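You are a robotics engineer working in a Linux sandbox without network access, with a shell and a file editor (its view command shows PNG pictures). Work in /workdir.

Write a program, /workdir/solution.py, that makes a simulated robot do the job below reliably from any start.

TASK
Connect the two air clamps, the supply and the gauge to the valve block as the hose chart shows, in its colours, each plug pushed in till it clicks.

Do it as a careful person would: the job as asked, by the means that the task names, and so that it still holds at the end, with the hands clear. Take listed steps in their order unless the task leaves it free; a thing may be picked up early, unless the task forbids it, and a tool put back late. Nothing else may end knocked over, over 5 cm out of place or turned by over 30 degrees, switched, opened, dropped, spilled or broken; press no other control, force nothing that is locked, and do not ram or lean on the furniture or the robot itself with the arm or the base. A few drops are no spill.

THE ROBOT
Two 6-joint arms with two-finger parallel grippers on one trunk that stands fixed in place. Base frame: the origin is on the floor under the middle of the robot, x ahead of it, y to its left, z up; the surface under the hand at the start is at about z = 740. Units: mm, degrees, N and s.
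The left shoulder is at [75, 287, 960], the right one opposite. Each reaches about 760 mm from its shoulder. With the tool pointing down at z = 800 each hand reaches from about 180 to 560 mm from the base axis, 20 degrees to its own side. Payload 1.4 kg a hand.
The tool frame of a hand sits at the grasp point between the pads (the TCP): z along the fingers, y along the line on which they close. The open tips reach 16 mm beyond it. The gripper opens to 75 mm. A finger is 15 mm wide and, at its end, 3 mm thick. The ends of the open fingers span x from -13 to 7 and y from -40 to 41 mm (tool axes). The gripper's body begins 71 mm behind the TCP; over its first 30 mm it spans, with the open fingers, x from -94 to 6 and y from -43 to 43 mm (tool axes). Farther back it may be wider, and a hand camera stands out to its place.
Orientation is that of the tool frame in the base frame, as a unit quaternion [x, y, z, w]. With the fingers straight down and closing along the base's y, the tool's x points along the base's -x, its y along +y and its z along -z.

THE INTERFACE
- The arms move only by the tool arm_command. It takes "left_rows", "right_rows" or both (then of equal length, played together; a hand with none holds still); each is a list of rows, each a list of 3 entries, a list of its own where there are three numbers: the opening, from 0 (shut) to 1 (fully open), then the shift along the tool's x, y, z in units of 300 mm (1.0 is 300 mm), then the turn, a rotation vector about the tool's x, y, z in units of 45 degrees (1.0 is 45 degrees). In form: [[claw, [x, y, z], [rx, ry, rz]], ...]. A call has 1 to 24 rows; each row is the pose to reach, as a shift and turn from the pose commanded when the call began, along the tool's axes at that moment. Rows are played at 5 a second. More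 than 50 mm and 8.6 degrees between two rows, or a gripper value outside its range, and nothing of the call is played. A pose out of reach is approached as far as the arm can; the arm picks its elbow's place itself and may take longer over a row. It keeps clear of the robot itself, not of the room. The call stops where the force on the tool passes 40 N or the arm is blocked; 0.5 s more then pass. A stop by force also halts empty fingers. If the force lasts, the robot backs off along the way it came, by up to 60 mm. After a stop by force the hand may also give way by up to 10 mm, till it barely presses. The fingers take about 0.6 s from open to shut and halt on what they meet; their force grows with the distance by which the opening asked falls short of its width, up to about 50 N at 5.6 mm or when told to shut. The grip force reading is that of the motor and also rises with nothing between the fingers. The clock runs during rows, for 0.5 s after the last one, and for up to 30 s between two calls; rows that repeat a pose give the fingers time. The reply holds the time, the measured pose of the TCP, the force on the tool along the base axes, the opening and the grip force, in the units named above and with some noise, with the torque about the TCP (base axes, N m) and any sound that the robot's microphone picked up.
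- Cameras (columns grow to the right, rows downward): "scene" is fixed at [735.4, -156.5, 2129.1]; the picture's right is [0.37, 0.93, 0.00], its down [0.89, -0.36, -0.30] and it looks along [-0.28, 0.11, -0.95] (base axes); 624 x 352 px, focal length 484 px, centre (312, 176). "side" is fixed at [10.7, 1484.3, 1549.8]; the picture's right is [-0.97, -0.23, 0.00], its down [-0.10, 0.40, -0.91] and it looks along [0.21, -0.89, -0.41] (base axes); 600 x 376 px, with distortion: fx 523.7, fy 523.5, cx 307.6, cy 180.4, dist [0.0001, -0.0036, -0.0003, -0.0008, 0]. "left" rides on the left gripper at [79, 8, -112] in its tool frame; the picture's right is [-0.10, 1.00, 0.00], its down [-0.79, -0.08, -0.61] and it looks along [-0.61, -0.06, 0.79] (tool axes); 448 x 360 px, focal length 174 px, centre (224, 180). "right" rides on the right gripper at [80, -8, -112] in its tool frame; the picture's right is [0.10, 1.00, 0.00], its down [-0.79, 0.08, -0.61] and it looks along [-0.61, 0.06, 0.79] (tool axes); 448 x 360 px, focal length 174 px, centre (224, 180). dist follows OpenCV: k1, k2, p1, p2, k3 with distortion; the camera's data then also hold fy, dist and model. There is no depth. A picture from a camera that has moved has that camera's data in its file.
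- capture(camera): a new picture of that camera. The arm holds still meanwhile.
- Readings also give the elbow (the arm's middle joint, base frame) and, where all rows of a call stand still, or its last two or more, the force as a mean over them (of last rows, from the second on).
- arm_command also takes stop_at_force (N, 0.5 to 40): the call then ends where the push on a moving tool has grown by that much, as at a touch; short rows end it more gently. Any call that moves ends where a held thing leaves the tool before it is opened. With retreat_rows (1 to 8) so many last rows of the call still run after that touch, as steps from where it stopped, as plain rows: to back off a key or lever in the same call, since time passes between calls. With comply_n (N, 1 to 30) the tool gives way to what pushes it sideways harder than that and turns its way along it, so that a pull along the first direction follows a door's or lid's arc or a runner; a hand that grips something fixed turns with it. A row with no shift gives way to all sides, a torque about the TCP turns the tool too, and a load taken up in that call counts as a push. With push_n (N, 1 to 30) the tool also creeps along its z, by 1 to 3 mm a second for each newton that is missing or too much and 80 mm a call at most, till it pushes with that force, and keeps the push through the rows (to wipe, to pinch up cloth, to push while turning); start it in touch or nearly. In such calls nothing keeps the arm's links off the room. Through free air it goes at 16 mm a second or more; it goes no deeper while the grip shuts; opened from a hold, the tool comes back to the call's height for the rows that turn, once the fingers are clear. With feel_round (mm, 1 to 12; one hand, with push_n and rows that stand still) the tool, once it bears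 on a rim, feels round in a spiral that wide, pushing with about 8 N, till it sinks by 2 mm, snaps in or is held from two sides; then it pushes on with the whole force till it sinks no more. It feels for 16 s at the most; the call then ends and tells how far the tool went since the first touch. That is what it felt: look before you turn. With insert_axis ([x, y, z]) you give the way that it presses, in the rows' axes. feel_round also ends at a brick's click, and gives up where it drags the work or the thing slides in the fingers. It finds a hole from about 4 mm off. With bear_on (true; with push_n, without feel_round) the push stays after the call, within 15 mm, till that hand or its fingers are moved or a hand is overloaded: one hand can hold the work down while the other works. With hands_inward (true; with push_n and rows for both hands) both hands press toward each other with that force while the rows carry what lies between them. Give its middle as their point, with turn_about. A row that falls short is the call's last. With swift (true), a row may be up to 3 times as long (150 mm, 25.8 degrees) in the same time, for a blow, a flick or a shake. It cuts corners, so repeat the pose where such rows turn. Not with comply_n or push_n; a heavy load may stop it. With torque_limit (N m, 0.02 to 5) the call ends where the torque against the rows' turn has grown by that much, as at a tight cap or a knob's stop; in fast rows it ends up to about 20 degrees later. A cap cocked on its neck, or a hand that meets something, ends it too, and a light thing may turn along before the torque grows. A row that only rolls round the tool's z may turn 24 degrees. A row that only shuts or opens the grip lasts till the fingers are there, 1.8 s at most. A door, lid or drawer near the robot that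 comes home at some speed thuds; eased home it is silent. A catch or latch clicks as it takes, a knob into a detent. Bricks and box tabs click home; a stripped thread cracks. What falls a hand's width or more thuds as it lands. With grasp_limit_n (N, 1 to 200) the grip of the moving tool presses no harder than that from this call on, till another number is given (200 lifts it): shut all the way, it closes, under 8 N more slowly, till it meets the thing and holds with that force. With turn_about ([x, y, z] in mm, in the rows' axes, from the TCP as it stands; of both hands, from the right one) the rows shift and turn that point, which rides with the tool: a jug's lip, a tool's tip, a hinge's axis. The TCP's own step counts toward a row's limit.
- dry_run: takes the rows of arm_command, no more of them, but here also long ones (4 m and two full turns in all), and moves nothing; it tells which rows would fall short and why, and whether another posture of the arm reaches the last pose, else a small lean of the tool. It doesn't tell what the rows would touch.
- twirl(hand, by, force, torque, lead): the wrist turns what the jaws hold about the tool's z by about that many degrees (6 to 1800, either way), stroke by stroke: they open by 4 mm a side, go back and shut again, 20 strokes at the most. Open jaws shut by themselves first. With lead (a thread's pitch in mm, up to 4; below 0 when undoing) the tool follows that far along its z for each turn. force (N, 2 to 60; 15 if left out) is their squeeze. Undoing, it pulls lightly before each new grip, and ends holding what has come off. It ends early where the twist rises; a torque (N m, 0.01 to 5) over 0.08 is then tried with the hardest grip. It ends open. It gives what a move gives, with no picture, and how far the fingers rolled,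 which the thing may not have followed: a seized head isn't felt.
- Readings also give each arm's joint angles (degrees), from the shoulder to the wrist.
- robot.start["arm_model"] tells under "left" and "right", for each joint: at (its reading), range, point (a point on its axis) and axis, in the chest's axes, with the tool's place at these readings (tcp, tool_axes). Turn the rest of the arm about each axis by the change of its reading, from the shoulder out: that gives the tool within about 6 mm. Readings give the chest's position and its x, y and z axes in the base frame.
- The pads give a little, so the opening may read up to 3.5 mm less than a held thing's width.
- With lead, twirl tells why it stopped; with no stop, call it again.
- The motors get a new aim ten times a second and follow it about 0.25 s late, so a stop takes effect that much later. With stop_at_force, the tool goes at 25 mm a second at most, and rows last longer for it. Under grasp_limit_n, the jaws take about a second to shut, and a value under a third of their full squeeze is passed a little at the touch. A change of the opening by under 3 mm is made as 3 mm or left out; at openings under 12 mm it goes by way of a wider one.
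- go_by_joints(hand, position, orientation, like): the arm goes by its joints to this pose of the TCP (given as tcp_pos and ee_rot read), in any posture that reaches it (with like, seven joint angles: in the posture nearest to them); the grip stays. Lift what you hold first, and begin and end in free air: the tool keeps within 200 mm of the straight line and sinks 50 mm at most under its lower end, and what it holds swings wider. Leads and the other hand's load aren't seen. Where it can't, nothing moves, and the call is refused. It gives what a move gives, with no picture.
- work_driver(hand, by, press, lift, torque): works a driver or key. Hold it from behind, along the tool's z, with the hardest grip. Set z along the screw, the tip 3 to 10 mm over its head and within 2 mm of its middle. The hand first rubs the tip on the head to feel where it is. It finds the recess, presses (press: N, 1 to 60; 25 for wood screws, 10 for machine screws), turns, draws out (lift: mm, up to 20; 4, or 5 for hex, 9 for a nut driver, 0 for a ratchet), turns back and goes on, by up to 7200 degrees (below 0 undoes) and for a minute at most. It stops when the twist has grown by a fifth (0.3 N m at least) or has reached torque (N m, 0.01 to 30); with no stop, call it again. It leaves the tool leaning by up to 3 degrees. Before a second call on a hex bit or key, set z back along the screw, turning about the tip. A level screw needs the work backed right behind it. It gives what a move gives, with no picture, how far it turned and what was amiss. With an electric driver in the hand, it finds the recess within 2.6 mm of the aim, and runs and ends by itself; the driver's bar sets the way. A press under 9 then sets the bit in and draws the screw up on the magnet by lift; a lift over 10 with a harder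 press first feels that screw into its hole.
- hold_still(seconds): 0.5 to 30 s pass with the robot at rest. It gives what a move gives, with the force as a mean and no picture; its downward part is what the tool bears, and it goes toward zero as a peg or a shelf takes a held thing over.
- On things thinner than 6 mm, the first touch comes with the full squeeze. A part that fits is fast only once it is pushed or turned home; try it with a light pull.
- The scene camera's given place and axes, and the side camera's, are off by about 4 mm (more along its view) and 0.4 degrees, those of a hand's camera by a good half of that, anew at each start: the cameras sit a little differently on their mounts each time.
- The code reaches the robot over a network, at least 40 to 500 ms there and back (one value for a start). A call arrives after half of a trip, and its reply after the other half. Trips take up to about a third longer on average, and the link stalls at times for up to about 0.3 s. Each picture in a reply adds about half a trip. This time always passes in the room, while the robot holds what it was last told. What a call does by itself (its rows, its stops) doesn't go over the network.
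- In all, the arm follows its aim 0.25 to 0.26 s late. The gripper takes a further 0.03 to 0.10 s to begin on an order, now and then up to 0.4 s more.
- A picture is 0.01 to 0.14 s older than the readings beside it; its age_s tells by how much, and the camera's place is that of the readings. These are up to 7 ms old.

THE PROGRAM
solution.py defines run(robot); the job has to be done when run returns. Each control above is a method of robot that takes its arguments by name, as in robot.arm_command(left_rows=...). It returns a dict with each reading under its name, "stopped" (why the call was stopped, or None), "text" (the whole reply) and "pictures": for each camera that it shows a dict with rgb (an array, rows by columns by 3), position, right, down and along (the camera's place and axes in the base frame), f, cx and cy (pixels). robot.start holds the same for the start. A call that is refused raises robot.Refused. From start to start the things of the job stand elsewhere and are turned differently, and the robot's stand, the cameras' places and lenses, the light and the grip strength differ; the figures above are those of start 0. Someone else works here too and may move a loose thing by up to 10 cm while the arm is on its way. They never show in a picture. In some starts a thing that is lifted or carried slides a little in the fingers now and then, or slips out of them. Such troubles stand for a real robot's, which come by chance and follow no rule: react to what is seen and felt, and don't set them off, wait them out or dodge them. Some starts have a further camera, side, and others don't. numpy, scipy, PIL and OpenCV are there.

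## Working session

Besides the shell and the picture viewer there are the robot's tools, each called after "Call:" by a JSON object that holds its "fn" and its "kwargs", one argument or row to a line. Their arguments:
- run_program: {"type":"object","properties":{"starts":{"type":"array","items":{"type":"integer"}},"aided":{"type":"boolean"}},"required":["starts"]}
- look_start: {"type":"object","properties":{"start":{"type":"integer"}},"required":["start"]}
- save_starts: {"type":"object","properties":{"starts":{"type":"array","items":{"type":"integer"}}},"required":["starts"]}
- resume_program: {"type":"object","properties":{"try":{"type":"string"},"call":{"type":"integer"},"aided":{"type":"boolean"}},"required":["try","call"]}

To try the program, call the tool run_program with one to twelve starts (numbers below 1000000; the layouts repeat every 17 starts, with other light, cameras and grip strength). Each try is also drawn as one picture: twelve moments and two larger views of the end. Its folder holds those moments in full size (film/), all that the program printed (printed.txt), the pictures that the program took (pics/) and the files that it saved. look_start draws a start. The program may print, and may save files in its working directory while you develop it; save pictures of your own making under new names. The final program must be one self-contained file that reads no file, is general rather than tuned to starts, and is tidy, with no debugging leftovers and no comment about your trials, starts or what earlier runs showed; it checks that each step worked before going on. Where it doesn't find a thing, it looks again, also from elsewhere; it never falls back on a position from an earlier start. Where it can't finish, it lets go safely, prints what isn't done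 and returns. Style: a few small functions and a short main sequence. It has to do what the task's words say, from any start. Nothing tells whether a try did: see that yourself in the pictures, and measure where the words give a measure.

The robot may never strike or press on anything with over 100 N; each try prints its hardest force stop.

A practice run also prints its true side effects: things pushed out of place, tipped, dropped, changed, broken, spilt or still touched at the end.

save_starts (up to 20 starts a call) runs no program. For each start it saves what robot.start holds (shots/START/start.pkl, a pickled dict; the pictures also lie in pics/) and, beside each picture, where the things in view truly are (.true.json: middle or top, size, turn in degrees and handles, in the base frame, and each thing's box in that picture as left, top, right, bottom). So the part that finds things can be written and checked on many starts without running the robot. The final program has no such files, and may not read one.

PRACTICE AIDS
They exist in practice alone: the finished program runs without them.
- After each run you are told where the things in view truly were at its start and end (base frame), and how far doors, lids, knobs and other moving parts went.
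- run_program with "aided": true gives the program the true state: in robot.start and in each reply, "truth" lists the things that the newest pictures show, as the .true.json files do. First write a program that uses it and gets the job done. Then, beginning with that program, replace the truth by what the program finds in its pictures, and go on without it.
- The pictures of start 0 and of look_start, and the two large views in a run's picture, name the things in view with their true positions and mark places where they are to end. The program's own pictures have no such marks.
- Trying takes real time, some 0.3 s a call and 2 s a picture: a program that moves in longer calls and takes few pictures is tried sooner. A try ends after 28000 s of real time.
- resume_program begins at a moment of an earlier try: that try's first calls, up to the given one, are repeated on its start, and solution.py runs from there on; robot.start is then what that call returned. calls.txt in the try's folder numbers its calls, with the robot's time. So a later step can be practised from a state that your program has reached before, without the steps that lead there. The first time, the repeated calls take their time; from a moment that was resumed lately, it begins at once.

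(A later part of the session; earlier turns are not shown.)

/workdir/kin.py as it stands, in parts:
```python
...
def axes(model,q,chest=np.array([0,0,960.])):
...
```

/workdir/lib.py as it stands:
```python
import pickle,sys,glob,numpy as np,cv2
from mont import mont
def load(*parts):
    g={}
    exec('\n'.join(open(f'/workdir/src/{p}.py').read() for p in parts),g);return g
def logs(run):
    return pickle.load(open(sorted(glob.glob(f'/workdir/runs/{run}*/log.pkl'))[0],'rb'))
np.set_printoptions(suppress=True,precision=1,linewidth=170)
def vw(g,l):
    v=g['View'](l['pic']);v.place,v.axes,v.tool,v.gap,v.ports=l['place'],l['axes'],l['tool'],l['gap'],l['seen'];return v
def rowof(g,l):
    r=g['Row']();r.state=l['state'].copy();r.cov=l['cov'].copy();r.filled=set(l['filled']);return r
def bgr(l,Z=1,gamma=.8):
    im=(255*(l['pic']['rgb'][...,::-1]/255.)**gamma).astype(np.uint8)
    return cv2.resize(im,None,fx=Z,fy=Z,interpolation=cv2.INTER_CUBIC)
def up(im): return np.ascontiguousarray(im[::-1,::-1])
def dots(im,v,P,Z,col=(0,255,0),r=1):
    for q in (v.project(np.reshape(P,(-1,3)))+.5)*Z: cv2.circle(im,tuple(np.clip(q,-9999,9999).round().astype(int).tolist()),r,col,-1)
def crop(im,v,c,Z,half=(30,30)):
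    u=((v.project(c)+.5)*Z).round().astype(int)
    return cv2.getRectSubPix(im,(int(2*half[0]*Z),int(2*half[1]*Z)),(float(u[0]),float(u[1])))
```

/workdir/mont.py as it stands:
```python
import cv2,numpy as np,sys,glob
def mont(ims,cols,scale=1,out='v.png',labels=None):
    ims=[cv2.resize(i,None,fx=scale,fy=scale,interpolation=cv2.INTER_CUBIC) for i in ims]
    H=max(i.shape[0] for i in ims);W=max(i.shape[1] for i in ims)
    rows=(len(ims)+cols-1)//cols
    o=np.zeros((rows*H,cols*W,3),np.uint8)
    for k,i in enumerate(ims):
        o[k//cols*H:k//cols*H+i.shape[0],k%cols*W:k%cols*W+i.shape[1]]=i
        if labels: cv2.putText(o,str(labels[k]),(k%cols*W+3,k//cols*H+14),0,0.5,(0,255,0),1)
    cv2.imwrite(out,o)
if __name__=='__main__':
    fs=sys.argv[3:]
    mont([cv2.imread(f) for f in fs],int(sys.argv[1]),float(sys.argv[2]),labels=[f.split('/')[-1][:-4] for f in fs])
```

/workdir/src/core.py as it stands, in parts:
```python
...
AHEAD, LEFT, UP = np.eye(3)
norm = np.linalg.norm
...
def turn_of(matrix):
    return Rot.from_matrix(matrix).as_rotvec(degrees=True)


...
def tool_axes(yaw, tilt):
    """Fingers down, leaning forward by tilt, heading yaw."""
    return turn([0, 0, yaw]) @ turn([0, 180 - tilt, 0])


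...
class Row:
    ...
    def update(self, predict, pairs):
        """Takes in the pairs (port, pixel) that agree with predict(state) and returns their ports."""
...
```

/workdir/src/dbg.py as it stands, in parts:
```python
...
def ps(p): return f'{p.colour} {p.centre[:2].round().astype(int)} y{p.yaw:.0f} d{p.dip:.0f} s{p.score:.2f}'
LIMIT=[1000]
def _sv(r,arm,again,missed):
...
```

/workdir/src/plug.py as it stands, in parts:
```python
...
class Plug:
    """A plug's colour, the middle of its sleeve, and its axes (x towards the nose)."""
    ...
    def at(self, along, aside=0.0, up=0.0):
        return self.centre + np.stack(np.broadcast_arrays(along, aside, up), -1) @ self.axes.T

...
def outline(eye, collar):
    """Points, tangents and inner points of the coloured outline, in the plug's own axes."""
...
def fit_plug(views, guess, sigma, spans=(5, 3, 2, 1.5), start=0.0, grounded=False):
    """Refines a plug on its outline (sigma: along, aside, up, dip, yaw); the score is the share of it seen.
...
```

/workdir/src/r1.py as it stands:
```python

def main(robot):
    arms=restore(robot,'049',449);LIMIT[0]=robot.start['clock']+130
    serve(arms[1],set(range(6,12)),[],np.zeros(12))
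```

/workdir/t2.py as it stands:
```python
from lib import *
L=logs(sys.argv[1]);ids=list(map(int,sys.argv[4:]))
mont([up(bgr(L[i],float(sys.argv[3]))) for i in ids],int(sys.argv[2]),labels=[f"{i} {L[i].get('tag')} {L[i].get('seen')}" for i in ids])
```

```bash
cd /workdir && for r in 047 048; do python3 sm.py $r | grep "t(" | cut -c1-260; done; grep -E "touch|held" runs/049*/printed.txt | cut -c1-130
```

```text
[15] L p4 t24 C blue [-139 161] y-21 d1 s0.89 -> 5 tilt 30 pick+ h t(8.5,0.4,-1.7) t(9.8,-1.0,-3.9) 13N:15.1 *33N:24.6 OK
[41] L p9 t82 C blue [-85 259] y48 d4 s0.90 -> 1 tilt 30 pick+ h h t(1.7,0.1,-5.4) 13N:3.2 33N:11.1 *35N:20.2 OK
[73] L p15 t156 C red [-128 14] y6 d2 s0.90 -> 2 tilt 30 pick+ h t(5.6,-0.5,-1.3) 13N:12.1 33N:19.0 *35N:16.5 OK
[102] L p20 t223 C red [-121 -52] y-51 d3 s0.71 -> 4 tilt 30 pick+ h t(8.3,-1.6,-2.2) t(9.3,-0.7,-2.8) 13N:15.2 *33N:22.9 OK
[128] L p25 t282 C yellow [-63 332] y70 d3 s0.86 -> 3 tilt 30 pick+ h t(1.6,-0.5,-6.3) 13N:0.9 -1N:-28.2 h t(2.6,0.5,-1.1) 13N:9.0 33N:16.1 *35N:22.5 OK
[165] L p31 t372 C yellow [-157 318] y71 d3 s0.81 -> 0 tilt 30 pick+ h t(6.9,0.1,-2.2) 13N:13.3 33N:19.0 *35N:21.7 OK
[252] L p51 t525 C red [-38 -31] y0 d-1 s0.91 -> 6 tilt 30 pick+ h t(7.2,-1.0,-1.4) t(8.2,-1.2,-2.1) 13N:13.6 *33N:22.1 OK
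[552] L p106 t904 C blue [-151 -142] y29 d13 s0.91 -> 7 tilt 22 pick+ h t(4.8,0.4,-2.4) 13N:11.4 *33N:20.7 OK
[25] L p8 t34 C yellow [-124 203] y7 d-1 s0.97 -> 3 tilt 30 pick+ h t(4.9,0.7,-2.4) 13N:12.7 *35N:21.7 OK
[49] L p13 t80 C yellow [-126 297] y53 d1 s0.87 -> 0 tilt 30 pick+ h t(4.0,0.5,-1.8) 13N:11.2 *35N:20.8 OK
[73] L p18 t127 C blue [-45 173] y-3 d-1 s0.84 -> 1 tilt 30 pick+ h t(6.1,0.2,-1.2) 13N:12.3 *35N:20.3 OK
[97] L p23 t172 C blue [-49 75] y-17 d-0 s0.70 -> 5 tilt 30 pick+ h t(5.5,-0.4,-0.2) 13N:11.3 *35N:21.4 OK
[121] L p28 t218 C red [-99 77] y-6 d6 s0.90 -> 2 tilt 30 a(0,6) pick+ h t(0.4,0.6,-1.9) 13N:7.1 35N:9.2 35N:12.5 *37N:17.4 OK
[154] L p33 t287 C red [-92 -3] y-39 d-2 s0.86 -> 4 tilt 30 pick+ h t(2.4,-0.5,-1.0) 13N:10.1 *35N:18.5 OK
[185] R p41 t345 C blue [-57 -149] y-12 d0 s0.83 -> 7 tilt 30 pick+ h t(0.9,0.1,-5.1) 13N:8.5 35N:13.2 *35N:21.9 OK
[213] R p46 t401 C blue [-64 -226] y-26 d3 s0.85 -> 9 tilt 30 pick+ h t(0.3,-1.0,-3.7) 13N:7.6 35N:12.0 *35N:18.9 OK
[256] R p55 t482 C red [-120 -41] y-23 d-0 s0.89 -> 10 tilt 30 pick+ h t(3.5,-0.3,-1.2) 13N:9.4 35N:12.4 *35N:18.0 OK
[304] R p65 t577 C red [-78 -64] y40 d1 s0.84 -> 6 tilt 30 pick+ h h t(-3.8,-4.3,-9.5) 13N:-7.7 -1N:-32.4 h h h h t(-6.4,-4.1,-8.8) 13N:-11.3 -1N:-37.4 h h h h t(-1.1,-2.8,-6.5) 13N:-4.5 -1N:-31.1 h t(-2.6,-1.6,-7.8) 13N:-6.5 -1N:-34.0 h t(-3.4,-3.0,-9.7) 13N:
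[430] R p93 t825 C red [-93 -28] y49 d7 s0.49 -> 6 tilt 30 pick+ h h h h t(0.1,-1.8,-4.3) 13N:-0.4 -1N:-28.0 h h h h t(-1.3,-2.3,-4.9) 13N:-2.4 -1N:-32.8 h h h h t(-1.9,-4.1,-6.2) 13N:-2.4 -1N:-32.9 h h h h t(-2.2,-0.9,-6.6) 13N:-3.0 -1N:-32.9 h h h h t(-2.8,-
[39]   held [18.4 -2.6 -9.6] [-0.0 -1.5 -0.8] w 13.5 ports [1, 2, 3, 5, 6, 7, 8] pic 12
[42]    touch [ 3.9  1.0 -2.3] [-0.3 -1.0  1.5] prev [ 2.0 -1.1  1.2] [ 0.4  0.1  0.1]
[66]   held [ 15.2  -3.0 -10.4] [ 0.0 -1.3  1.1] w 13.5 ports [0, 1, 4] pic 17
[69]    touch [ 3.0  0.1 -1.2] [-0.1 -1.3 -2.2] prev [ 1.2  1.3 -0.1] [-0.7 -0.2 -1.2]
[93]   held [19.8 -2.7 -9.1] [-0.0 -2.7 -1.1] w 13.3 ports [1, 2, 4, 5, 7, 8, 9, 10] pic 22
[96]    touch [ 5.3 -0.0 -1.1] [-0.9 -1.3  2.5] prev [-0.1 -0.6 -1.0] [ 1.5  0.4  1.5]
[120]   held [ 19.4  -2.7 -10.2] [ 0.0 -2.9  1.0] w 13.5 ports [4] pic 27
[123]   held [ 19.0  -3.1 -10.3] [ 0.0 -2.9  1.1] w 13.5 ports [1, 4] pic 28
[126]    touch [ 5.5  0.3 -2.3] [-0.1 -1.3  0.0] prev [ 1.6 -0.5 -0.1] [-1.2 -1.0 -0.9]
[172]   held [21.8 -2.7 -9.4] [ 0.0  0.2  0.7] w 13.5 ports [2, 4, 6, 7] pic 37
[176]    touch [ 6.7  0.2 -1.4] [-0.4 -1.5  1.0] prev [-2.5  0.4 -2.2] [ 2.7  0.1  0.3]
[204]   held [ 12.4  -2.8 -12.6] [ 0.0  0.3 -0.7] w 13.5 ports [4, 6, 7, 8, 9] pic 42
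[207]    touch [-0.8  1.3 -6.2] [-0.5 -0.8  2.4] prev [ 0.9 -1.0  0.0] [-0.2 -0.3 -0.3]
[212]   held [ 12.6  -2.7 -12.2] [ 0.0 -0.3 -1.1] w 13.5 ports [4, 6, 7, 8, 9] pic 43
[215]    touch [ 1.2 -0.1  0.5] [-0.9 -1.3  2.5] prev [ 0.3 -1.2 -1.0] [ 1.5 -0.9  0.9]
[272]   held [ 16.8   1.3 -10.0] [ 0.0  2.7  0.9] w 13.3 ports [6, 8, 9, 10, 11] pic 55
[275]    touch [ 4.6  0.9 -1.6] [ 1.0 -1.4 -2.5] prev [ 0.8  1.3  0.2] [-0.5  0.1  0.3]
[303]   held [ 15.7   1.4 -10.0] [-0.0  2.2 -0.3] w 13.5 ports [9, 10, 11] pic 60
[307]    touch [ 0.9  2.5 -6.0] [ 0.4 -0.6  0.3] prev [ 2.3 -1.6  2.0] [ 1.7 -0.2  0.5]
[312]   held [16.0  1.2 -9.8] [ 0.0  2.9 -0.1] w 13.5 ports [9, 10, 11] pic 61
[315]    touch [ 3.7  0.6 -1.2] [-0.1 -1.3  0.2] prev [ 0.5  1.3 -1.6] [-0.0 -1.2  0.2]
[367]   held [ 13.1   1.1 -12.3] [ 0.0  1.5  0.4] w 13.3 ports [6, 7, 10] pic 70
[371]    touch [-0.2 -1.3 -6.2] [ 1.0 -1.1 -2.0] prev [ 1.8  1.4  1.4] [ 1.1  0.8  0.7]
[376]   held [ 12.6   1.0 -12.5] [ 0.0  0.5  0.2] w 13.3 ports [6, 7, 10] pic 71
[379]    touch [ 1.5  0.4 -1.5] [ 0.4 -1.8 -1.1] prev [ 0.1 -0.5 -0.5] [ 1.2  0.5  0.4]
[407]   held [ 12.8   1.3 -11.2] [ 0.0  1.2  1.5] w 13.5 ports [6, 9] pic 76
[410]    touch [ 3.2 -0.7 -1.6] [ 1.2 -1.4 -2.7] prev [ 0.1  0.9 -0.9] [-0.2  1.1  0.1]
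[438]   held [ 15.2   1.5 -10.8] [-0.0 -1.8 -0.0] w 13.3 ports [7, 9] pic 81
[441]    touch [ 4.1  0.5 -0.7] [ 1.2 -1.6 -2.6] prev [-0.9 -0.1  0.2] [ 1.3  0.5  0.6]
```

```bash
cd /workdir && sed -i 's/^LIMIT=\[1000\]/LIMIT=[1100]/' src/dbg.py && ./mk.sh core plug plan job dbg && python3 -c "import solution"
```

```text
(no output)
```

Call:
{"fn": "run_program", "kwargs": {
  "starts": [4],
  "aided": true
}}

```text
start 4: the program ran to its end; ended at 1108 s after 623 calls; force stops 0; side effects: none; picture: runs/051_start4/film.png
truly, at the start (base frame, mm): yellow clamp hose middle [406.0, 337.0, 744.0]; yellow hose plug middle [526.0, 309.0, 747.0], turned -126.0 degrees; yellow hose plug middle [469.0, 232.0, 747.0], turned -126.0 degrees; blue clamp hose middle [321.0, 155.0, 744.0]; blue hose plug middle [442.0, 176.0, 747.0], turned -103.0 degrees; blue hose plug middle [419.0, 82.0, 747.0], turned -103.0 degrees; red clamp hose middle [322.0, -84.0, 744.0]; red hose plug middle [441.0, -66.0, 747.0], turned -106.0 degrees; red hose plug middle [419.0, -169.0, 747.0], turned -111.0 degrees; red clamp hose middle [376.0, -179.0, 746.0]; red hose plug middle [473.0, -107.0, 747.0], turned -78.0 degrees; red hose plug middle [501.0, -205.0, 747.0], turned -81.0 degrees; blue clamp hose middle [287.0, -275.0, 745.0]; blue hose plug middle [409.0, -240.0, 747.0], turned -94.0 degrees; blue hose plug middle [391.0, -330.0, 748.0], turned -94.0 degrees; white clamp hose middle [385.0, -355.0, 744.0]
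truly, at the end (base frame, mm): yellow clamp hose middle [425.0, 127.0, 769.0]; yellow hose plug middle [524.0, 244.0, 785.0], turned -88.0 degrees; yellow hose plug middle [524.0, 10.0, 785.0], turned -91.0 degrees; blue clamp hose middle [435.0, 15.0, 777.0]; blue hose plug middle [523.0, 142.0, 785.0], turned -89.0 degrees; blue hose plug middle [524.0, -78.0, 785.0], turned -90.0 degrees; red clamp hose middle [417.0, 14.0, 776.0]; red hose plug middle [524.0, 97.0, 785.0], turned -88.0 degrees; red hose plug middle [524.0, -35.0, 785.0], turned -89.0 degrees; red clamp hose middle [422.0, -230.0, 768.0]; red hose plug middle [524.0, -123.0, 785.0], turned -89.0 degrees; red hose plug middle [523.0, -341.0, 785.0], turned -92.0 degrees; blue clamp hose middle [435.0, -284.0, 761.0]; blue hose plug middle [524.0, -167.0, 785.0], turned -88.0 degrees; blue hose plug middle [545.0, -381.0, 749.0], turned -102.0 degrees; white clamp hose middle [428.0, -317.0, 764.0]
[7, 9] pic 101
[571]    wob 19 [ 2.1  1.9  1.2] F [ 0.1 -1.1 -0.9]
[573]   held [ 18.8  -0.5 -10.6] [ 0.0 -3.1  2.1] w 13.2 ports [7, 9] pic 102
[576]    touch [ 4.7 -0.1 -1.8] [ 1.0  2.6 -3.5] prev [-1.7 -1.9 -1.6] [ 0.5  0.3  0.5]
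[577]    push 13 [ 8.2  2.0  0.1] [ 0.5  4.6 -1.6]
[578]    ! ['row 12 (right hand): the arm was blocked']
[578]    push 35 [16.2 -1.2  5.6] [ 0.7  2.7 -2.2]
[580]    wob 19 [ 1.7 -2.3 -1.1] F [ 1.4  0.0  0.0]
[582]    ! ['row 11 (right hand): the arm was blocked']
[582]    push 35 [20.9 -1.1  0.8] [ 0.4 -1.7 -0.0]
[584]    wob 19 [ 1.8 -2.2 -0.3] F [ 0.6  0.4 -0.8]
[586]    ! ['heard: snap', 'row 11 (right hand): the arm was blocked']
[586]    push 37 [22.3 -0.5  1.6] [ 0.2 -1.8  0.1]
[586]  insert 7 True
[594] SURVEY right pic 103 [0, 1, 2, 3, 4, 5, 6, 7, 8, 10, 11] t1059
        blue [  -6 -208] y32 d14 s0.80 -> 9 e2.40 c-6.60
[597] SHIFT blue [  -6 -208] y32 d14 s0.80 to [ -80 -280] -50
[601]    wob 19 [ 0.2  0.1  1.2] F [-0.2 -0.8  0.0]
[602]    again blue [  -5 -208] y34 d17 s0.80 pic 106
[602]    out [-50  15   0]
[603]    wob 13 [ 1.1 -0.7  5.5] F [-4.2  1.6  0.6]
[604]    wob 9 [ 1.8 -1.8  1.6] F [-0.9  0.1 -0.3]
[605]    wob 11 [-1.0 -1.9  6.2] F [-2.3  0.3  2.2]
[606]    wob 9 [ 2.0 -2.4  7.3] F [-1.0 -0.9  4.1]
[606]    aside [-50  15   0] lean [ 0.7  1.1 -6.2]
[608]   pick (-64, 30.0) True [-108.5 -237.6  776.9] [-0.2 -1.3 33.7] w4.8 t1084
[609]   carry [-130.0 -220.5  753.5] 832 err [11.7 -3.0  7.5] w 4.8
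      links blue ['P7', -277, 36] [ 40.0  40.0  40.0]
[617] SURVEY right pic 107 [0, 1, 2, 3, 4, 5, 6, 7, 8, 10, 11] t1099
        blue [-112   37] y-98 d26 s0.33 -> None e1.07 
        blue [   8 -277] y-11 d7 s0.43 -> None e1.35 
      links blue ['P7', -278, 152] [ 10.0  40.0  40.0]
Traceback (most recent call last):
  File "solution.py", line 1108, in run
    try: main(_Counting(robot))
         ~~~~^^^^^^^^^^^^^^^^^^
  File "solution.py", line 1024, in run
    work(arms)
    ~~~~^^^^^^
  File "solution.py", line 1012, in work
    busy = serve(arm, set(np.nonzero(mine)[0].tolist()), missed, shifts)
  File "solution.py", line 992, in serve
    scene = survey(arm, again, missed)
  File "solution.py", line 1068, in g
    r=f(*a,**k);after(r,*a,**k);return r
                ~~~~~^^^^^^^^^^
  File "solution.py", line 1073, in _sv
    if arm.reply['clock']>LIMIT[0]: raise TimeoutError
                                    ^^^^^^^^^^^^^^^^^^
TimeoutError
FILLED [0, 1, 2, 3, 4, 5, 6, 7, 8, 10, 11] cpu 63 wall 17:52:11
```

```bash
cd /workdir && python3 sm.py 051 | cut -c1-260
```

```text
OOR 
[27] L p9 t40 S blue [-118 183] y-13 d0 s0.93 to [-80 207] 0 pick+ OOR 
[52] L p13 t73 C yellow [-67 334] y-35 d0 s0.89 -> 3 tilt 30 pick+ h t(2.5,-0.3,-0.3) 13N:8.3 *35N:17.0 OKOOR 
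[81] L p18 t127 C yellow [-68 319] y36 d7 s0.85 -> 0 tilt 30 a(0,0) pick+ h h t(4.6,0.8,-0.4) 13N:10.3 35N:13.3 *35N:20.1 OKOOR 
[116] L p24 t197 S red [-96 34] y-16 d-2 s0.89 to [-80 94] 27 a(0,0) pick+ OOR 
[144] L p28 t239 S red [-83 73] y0 d0 s0.87 to [-80 97] 29 a(0,0) pick+ 
[170] L p32 t276 C blue [-82 201] y3 d-0 s0.89 -> 5 tilt 30 a(0,0) pick+ h t(4.8,-0.0,-0.7) 13N:11.2 *35N:21.7 OKOOR 
[202] L p37 t332 C blue [-66 188] y26 d11 s0.93 -> 1 tilt 30 pick+ h h t(2.2,0.4,-1.7) 13N:6.1 35N:12.0 *35N:23.9 OKOOR 
[239] L p43 t405 C red [-80 74] y2 d-0 s0.88 -> 2 tilt 30 a(0,6) pick+ h t(-0.0,0.8,-0.9) 13N:7.5 35N:13.4 *35N:20.1 OKOOR 
[275] L p48 t476 C red [-127 -55] y-63 d1 s0.71 -> 4 tilt 30 a(0,0) pick+ h0 NOOOR 
[301] L p53 t528 C red [-84 61] y-12 d2 s0.88 -> 4 tilt 30 a(5,6) pick+ h h t(0.2,-0.5,-5.0) 13N:7.5 *35N:18.0 OKOOR 
[337] L p59 t601 
[344] R p62 t613 S blue [-148 -230] y-3 d4 s0.85 to [-80 -290] -20 pick+ 
[369] R p66 t646 S blue [-103 -125] y17 d-0 s0.91 to [-80 -179] 0 pick+ 
[394] R p70 t678 C white [-30 -244] y-19 d-0 s0.95 -> 8 tilt 30 a(0,0) pick+ h h t(0.5,-1.8,-7.0) 13N:0.5 -1N:-30.7 h t(3.8,0.7,-0.5) 13N:9.6 *35N:19.1 OK
[439] R p77 t766 C white [-65 -309] y-31 d0 s0.89 -> 11 tilt 30 pick+ h t(3.1,-0.3,-0.4) 13N:8.9 *35N:19.1 OK
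[466] R p82 t816 C red [-96 -58] y-33 d4 s0.93 -> 10 tilt 30 pick+ h t(4.0,0.3,-0.5) 13N:10.0 *35N:19.9 OK
[497] R p87 t869 C red [-140 94] y81 d21 s0.34 -> 6 tilt 30 a(15,3) SLIP pick+ h0 NO
[527] R p92 t931 C red [-70 -70] y35 d1 s0.84 -> 6 tilt 30 pick+ h t(3.3,0.7,0.1) 13N:8.8 *35N:18.9 OK
[554] R p97 t981 C blue [-73 -173] y-6 d0 s0.87 -> 7 tilt 30 pick+ h h t(4.7,-0.1,-1.8) 13N:8.2 35N:16.2 35N:20.9 *37N:22.3 OK
[594] R p103 t1059 S blue [-6 -208] y32 d14 s0.80 to [-80 -280] -50 a(-50,15) pick-64+ 
[617] R p107 t1099 
Traceback (most recent call last):
TimeoutError
FILLED [0, 1, 2, 3, 4, 5, 6, 7, 8, 10, 11] cpu 63 wall 17:52:11
```

```bash
cd /workdir && python3 t2.py 051 4 1.0 9 13 18 24 28 32 37 43 48 53 59 62 66 70 77 82 87 92 97 103 && grep -E "out of reach" runs/051*/printed.txt | cut -c1-200 | head -5
```

```text
[26]    ! ['left hand out of reach, approached as far as the arm can: row 6 (row 6: joint 4 at its end (1 is at the shoulder); short by 13.0 m']
[51]    ! ['left hand out of reach, approached as far as the arm can: row 5 (row 5: joint 4 at its end (1 is at the shoulder); short by 11.0 m']
[80]    ! ['left hand out of reach, approached as far as the arm can: row 6 (row 6: joint 4 at its end (1 is at the shoulder); short by 25.0 m']
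[115]    ! ['left hand out of reach, approached as far as the arm can: row 6 (row 6: joint 4 at its end (1 is at the shoulder); short by 23.0 m']
[143]    ! ['left hand out of reach, approached as far as the arm can: row 5 (row 5: joint 4 at its end (1 is at the shoulder); short by 10.0 m']
```

View /workdir/v.png

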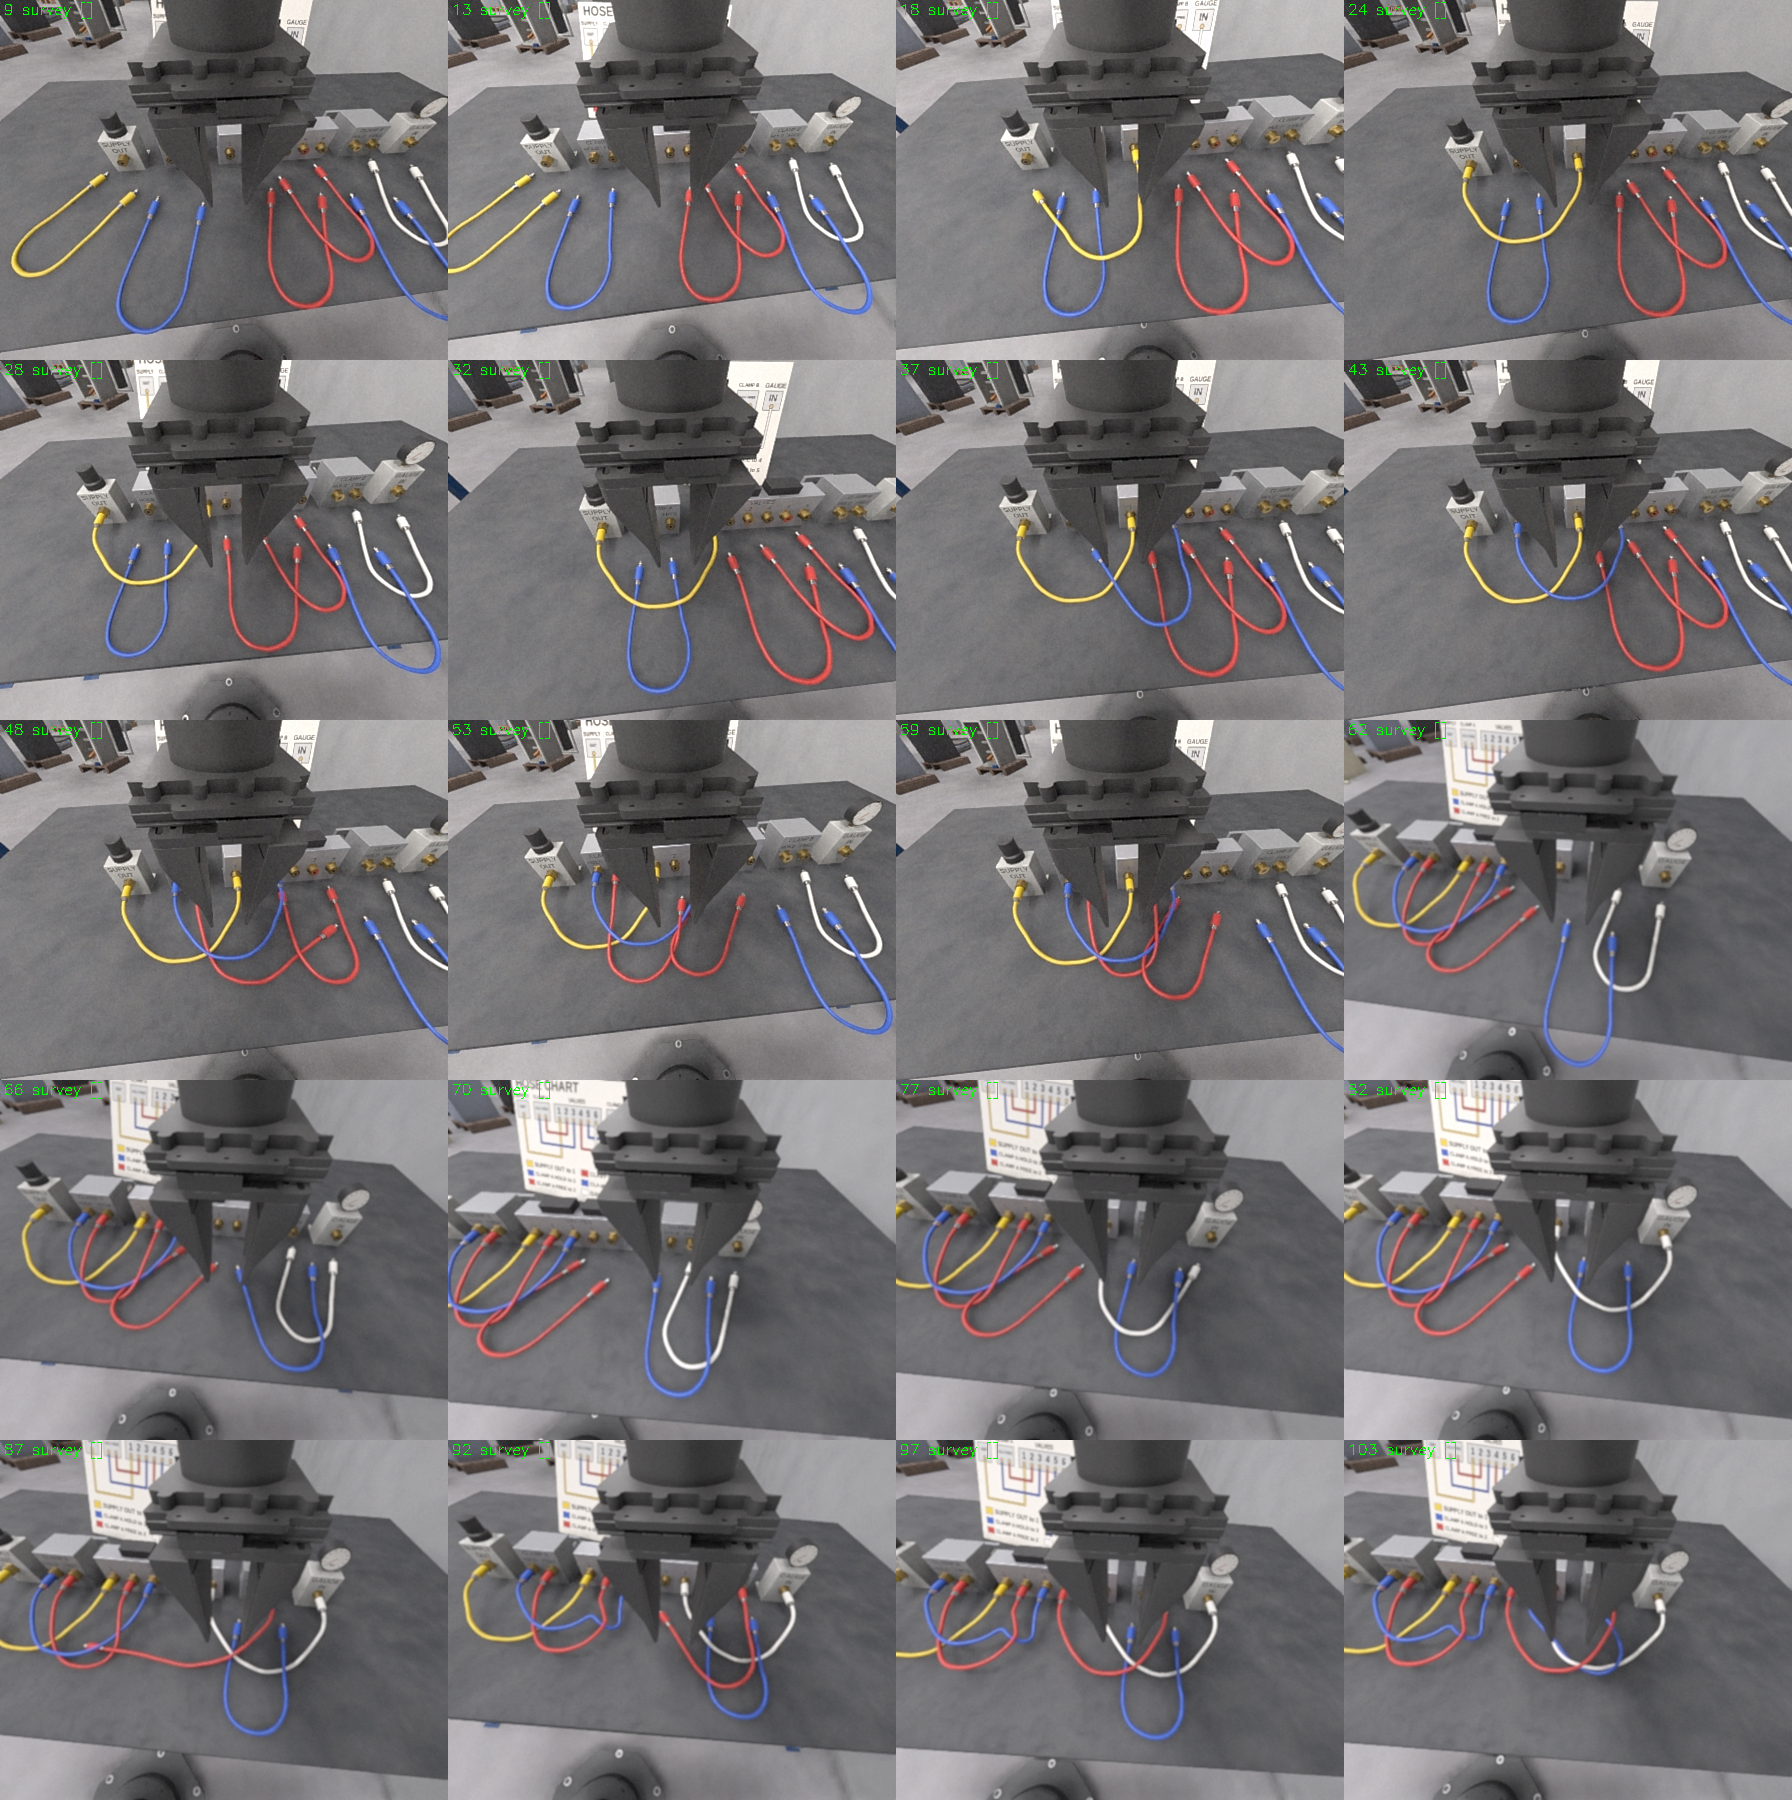

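```bash
cd /workdir && python3 t2.py 051 3 1.3 51 52 56 89 90 91 105 106 109 && sed -n '/^\[275\]/,/^\[301\]/p;/^\[497\]/,/^\[527\]/p' runs/051*/printed.txt | cut -c1-170 | grep -v links
```

```text
[275] SURVEY left pic 48 [0, 1, 2, 3, 5] t476
        red [-34   5] y-6 d0 s0.66 -> 6 e1.09 c-0.68
        red [-127  -55] y-63 d1 s0.71 -> 4 e0.00 c-9.00
        red [ -39 -106] y-9 d1 s0.90 -> 10 e0.21 c-2.14
        blue [-129 -145] y-2 d-2 s0.90 -> 7 e0.17 c-1.80
[277] CONNECT red [-127  -55] y-63 d1 s0.71 -> 4 tilt 30
[279]    wob 19 [ -9.3   2.9 -12.0] F [-1.5  2.0 -1.2]
[280]    again red [-126  -55] y-63 d1 s0.71 pic 51
[281]    wob 4 [-3.8  3.8  6.2] F [-3.6  3.7  0.6]
[282]    wob 9 [ 0.5  0.2  3.0] F [ 0.7 -1.2  0.1]
[283]    wob 11 [-0.6  0.9  4.6] F [-1.9  3.9  0.7]
[284]    wob 9 [ 0.7  0.1  8.1] F [-2.7  2.5  3.1]
[285]    wob 9 [ 1.0 -0.5 11.4] F [-1.1  2.6  4.9]
[286]    wob 9 [ 1.3 -1.3 14.4] F [-3.1  4.2  4.5]
[286]    aside [ 0  0  0] lean [ -0.8   0.2 -11.4]
[288]   pick (0, 30.0) True [-132.5  -44.5  761.3] [ -0.4  -0.8 -62.8] w13.5 t504
[289]   carry [-77.0  69.0 792.3] 834 err [-3.1 -4.5 13.6] w 13.5
[290]    wob 19 [ 0.3 -1.1 -0.5] F [ 1.3 -0.9 -0.9]
[292]   held None w 13.5 ports [4, 6, 7, 8, 9] pic 52
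[292]  insert 4 False
[300]    ! ['left hand out of reach, approached as far as the arm can: row 5 (row 5: joint 4 at its end (1 is at the shoulder); short by 8.0 mm']
[301] SURVEY left pic 53 [0, 1, 2, 3, 5] t528
[497] SURVEY right pic 87 [0, 1, 2, 3, 4, 5, 8, 10, 11] t869
        red [-140   94] y81 d21 s0.34 -> 6 e1.14 c-7.86
        red [-143   63] y-98 d2 s0.33 -> None e1.50 
        blue [ -73 -174] y-8 d0 s0.89 -> 7 e0.30 c-1.34
        blue [ -73 -268] y-6 d4 s0.87 -> 9 e0.00 c0.61
[499] CONNECT red [-140   94] y81 d21 s0.34 -> 6 tilt 30
[501]    wob 19 [ 1.0 -3.1 -1.7] F [ 0.7  1.4 -0.5]
[502]    again red [-137   96] y82 d24 s0.34 pic 90
[502]    out [ 15   3   0]
[503]    wob 13 [ 5.0 -0.6 -5.4] F [ 4.6  2.0 -0.8]
[504]    wob 9 [-0.7 -0.3 -0.5] F [-1.2 -0.5  0.0]
[505]    wob 11 [ 2.8  0.3  7.6] F [ 0.5 -0.7  2.2]
[506]    wob 9 [  6.8   4.3  12.0] F [-1.3 -1.1  2.2]
[507]    wob 9 [  8.0   6.7  11.2] F [ 0.4 -0.8  4.7]
[508]    wob 9 [  9.3   8.8  11.7] F [ 0.7 -0.1  2.8]
[508]    aside [ 15   3   0] lean [ -7.2  -5.1 -11.2]
[510]    ! ['row 2 (right hand): the held thing left the tool']
[510]    wob 11 [  8.9  11.5  24.2] F [ 1.0 -0.5  3.0]
[511]    wob 9 [ 11.5  14.8  33.0] F [-2.5 -3.3 13.6]
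[512]    wob 9 [ 12.7  17.2  40.4] F [-5.5 -5.5 17.1]
[513]    wob 9 [ 14.8  20.3  47.6] F [-5.8 -5.6 20.5]
[515]   pick (0, 30.0) True [-127.6   88.8  767.5] [ 0.8 -0.9 81.8] w5.1 t910
[516]   carry [-77.0 -25.0 792.3] 834 err [-10.2  37.4   9.6] w 5.1
[517]    wob 19 [-6.2 36.3  3.2] F [-1.3  5.2  0.7]
[519]   held None w 5.1 ports [7, 9] pic 91
[519]  insert 6 False
[527] SURVEY right pic 92 [0, 1, 2, 3, 4, 5, 8, 10, 11] t931
```

View /workdir/v.png

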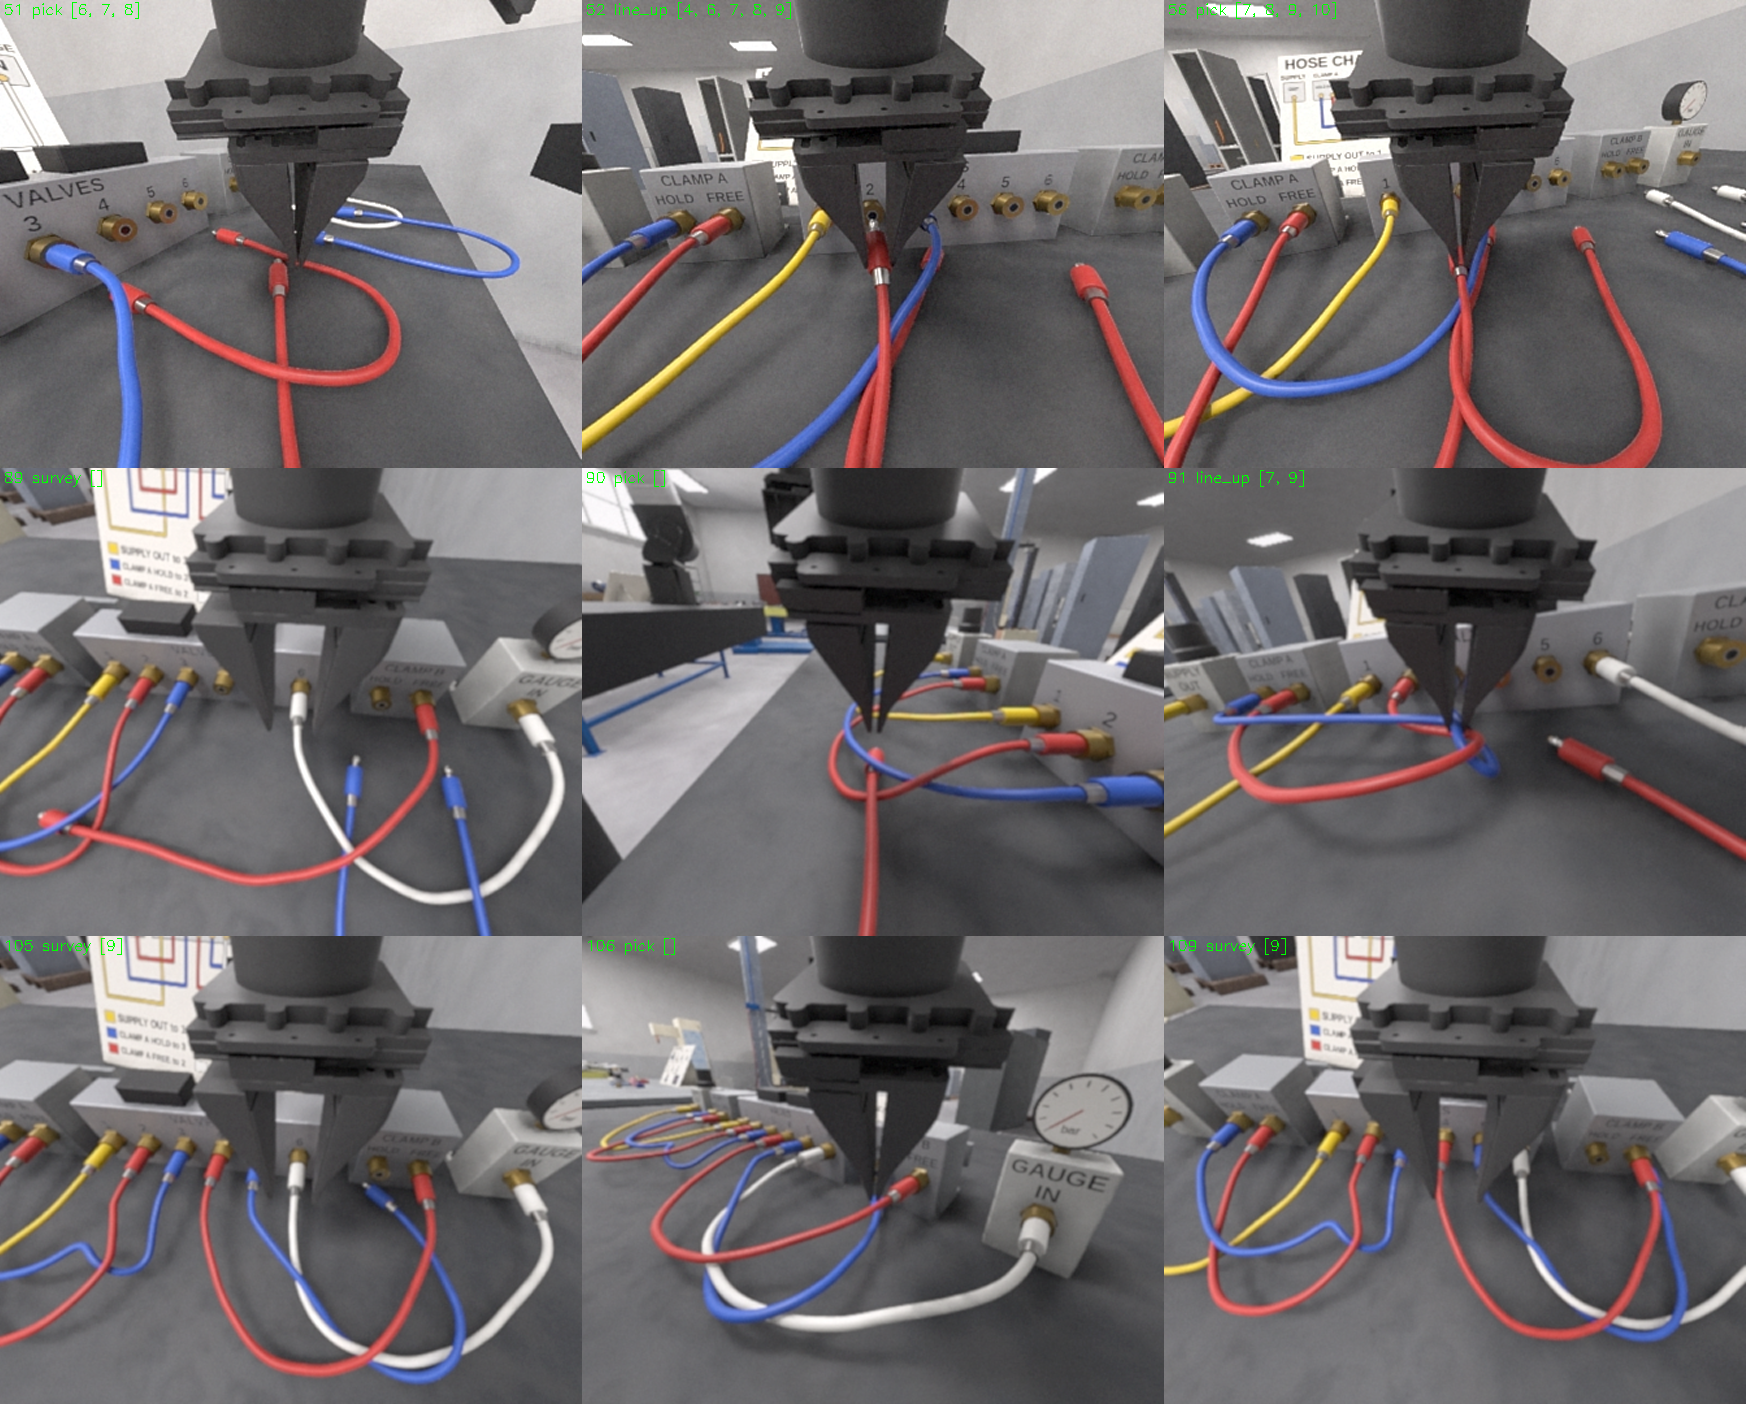

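```bash
cd /workdir && cat > t15.py <<'E'
from lib import *
g=load('core','plug','plan','job');globals().update({k:g[k] for k in g if not k.startswith('__')})
L=logs(sys.argv[1]);ims=[]
for k in map(int,sys.argv[3:]):
    view=vw(g,L[k]);p,R=view.tool;axes=R@tool_axes(0,30).T
    guess=Plug(sys.argv[2],p+11.5*R[:,2]+8*axes[:,0],axes);im=bgr(L[k],5)
    for st,col in zip((0,7,-7),((0,255,0),(255,0,0),(0,255,255))):
        f=fit_plug([view],guess,np.array([4,3.5,1.5,8,1.5]),start=st)
        print(k,st,(f.centre-guess.centre)@axes,turn_of(axes.T@f.axes),round(f.score,2))
        dots(im,view,f.at(*outline((view.place-f.centre)@f.axes,True)[0].T),5,col)
    t=min((t for t in L[k]['truth'] if t['name']==sys.argv[2]+' hose plug'),key=lambda t:-t['centre'][2]+norm(np.array(t['centre'][:2])-L[k]['state'][:2]-p[:2]))
    print('   truth',(np.array(t['centre'])-np.r_[L[k]['state'][:2],0]-2*AHEAD-guess.centre)@axes,t['yaw']+90,t['tilt'],L[k]['state'][:3])
    ims.append(up(crop(im,view,guess.centre,5,(45,50))))
mont(ims,4)
E
python3 t15.py 051 red 52 47 57
```

```text
52 0 [ 0.5 -4.3 -1.3] [ -0.  -10.8  -1.2] 0.78
52 7 [ 2.4 -4.4 -0.8] [-0.  -3.7 -0.7] 0.7
52 -7 [-0.9 -4.2 -1.6] [ -0.  -14.6  -1.7] 0.81
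   truth [-4.6 -4.8 -1.3] 15.0 120 [534.6 -99.4   0.1]
47 0 [-0.1 -3.9 -1.7] [0.  0.2 0.4] 0.96
47 7 [ 0.9 -3.9 -1.7] [0.  0.6 0.2] 0.96
47 -7 [-0.2 -3.9 -1.6] [0.  0.2 0.5] 0.98
   truth [ 1.8 -4.2 -3.1] 1.0 89 [534.7 -99.8   0. ]
57 0 [-4.1 -4.1 -3.5] [-0.   4.9 -0.4] 0.98
57 7 [-1.8 -4.2 -2.9] [-0.   4.2 -0.3] 0.83
57 -7 [-4.5 -4.1 -3.5] [ 0.   4.1 -0.9] 0.96
   truth [-3.2 -4.9 -4.3] 0.0 85 [534.5 -99.2   0.1]
```

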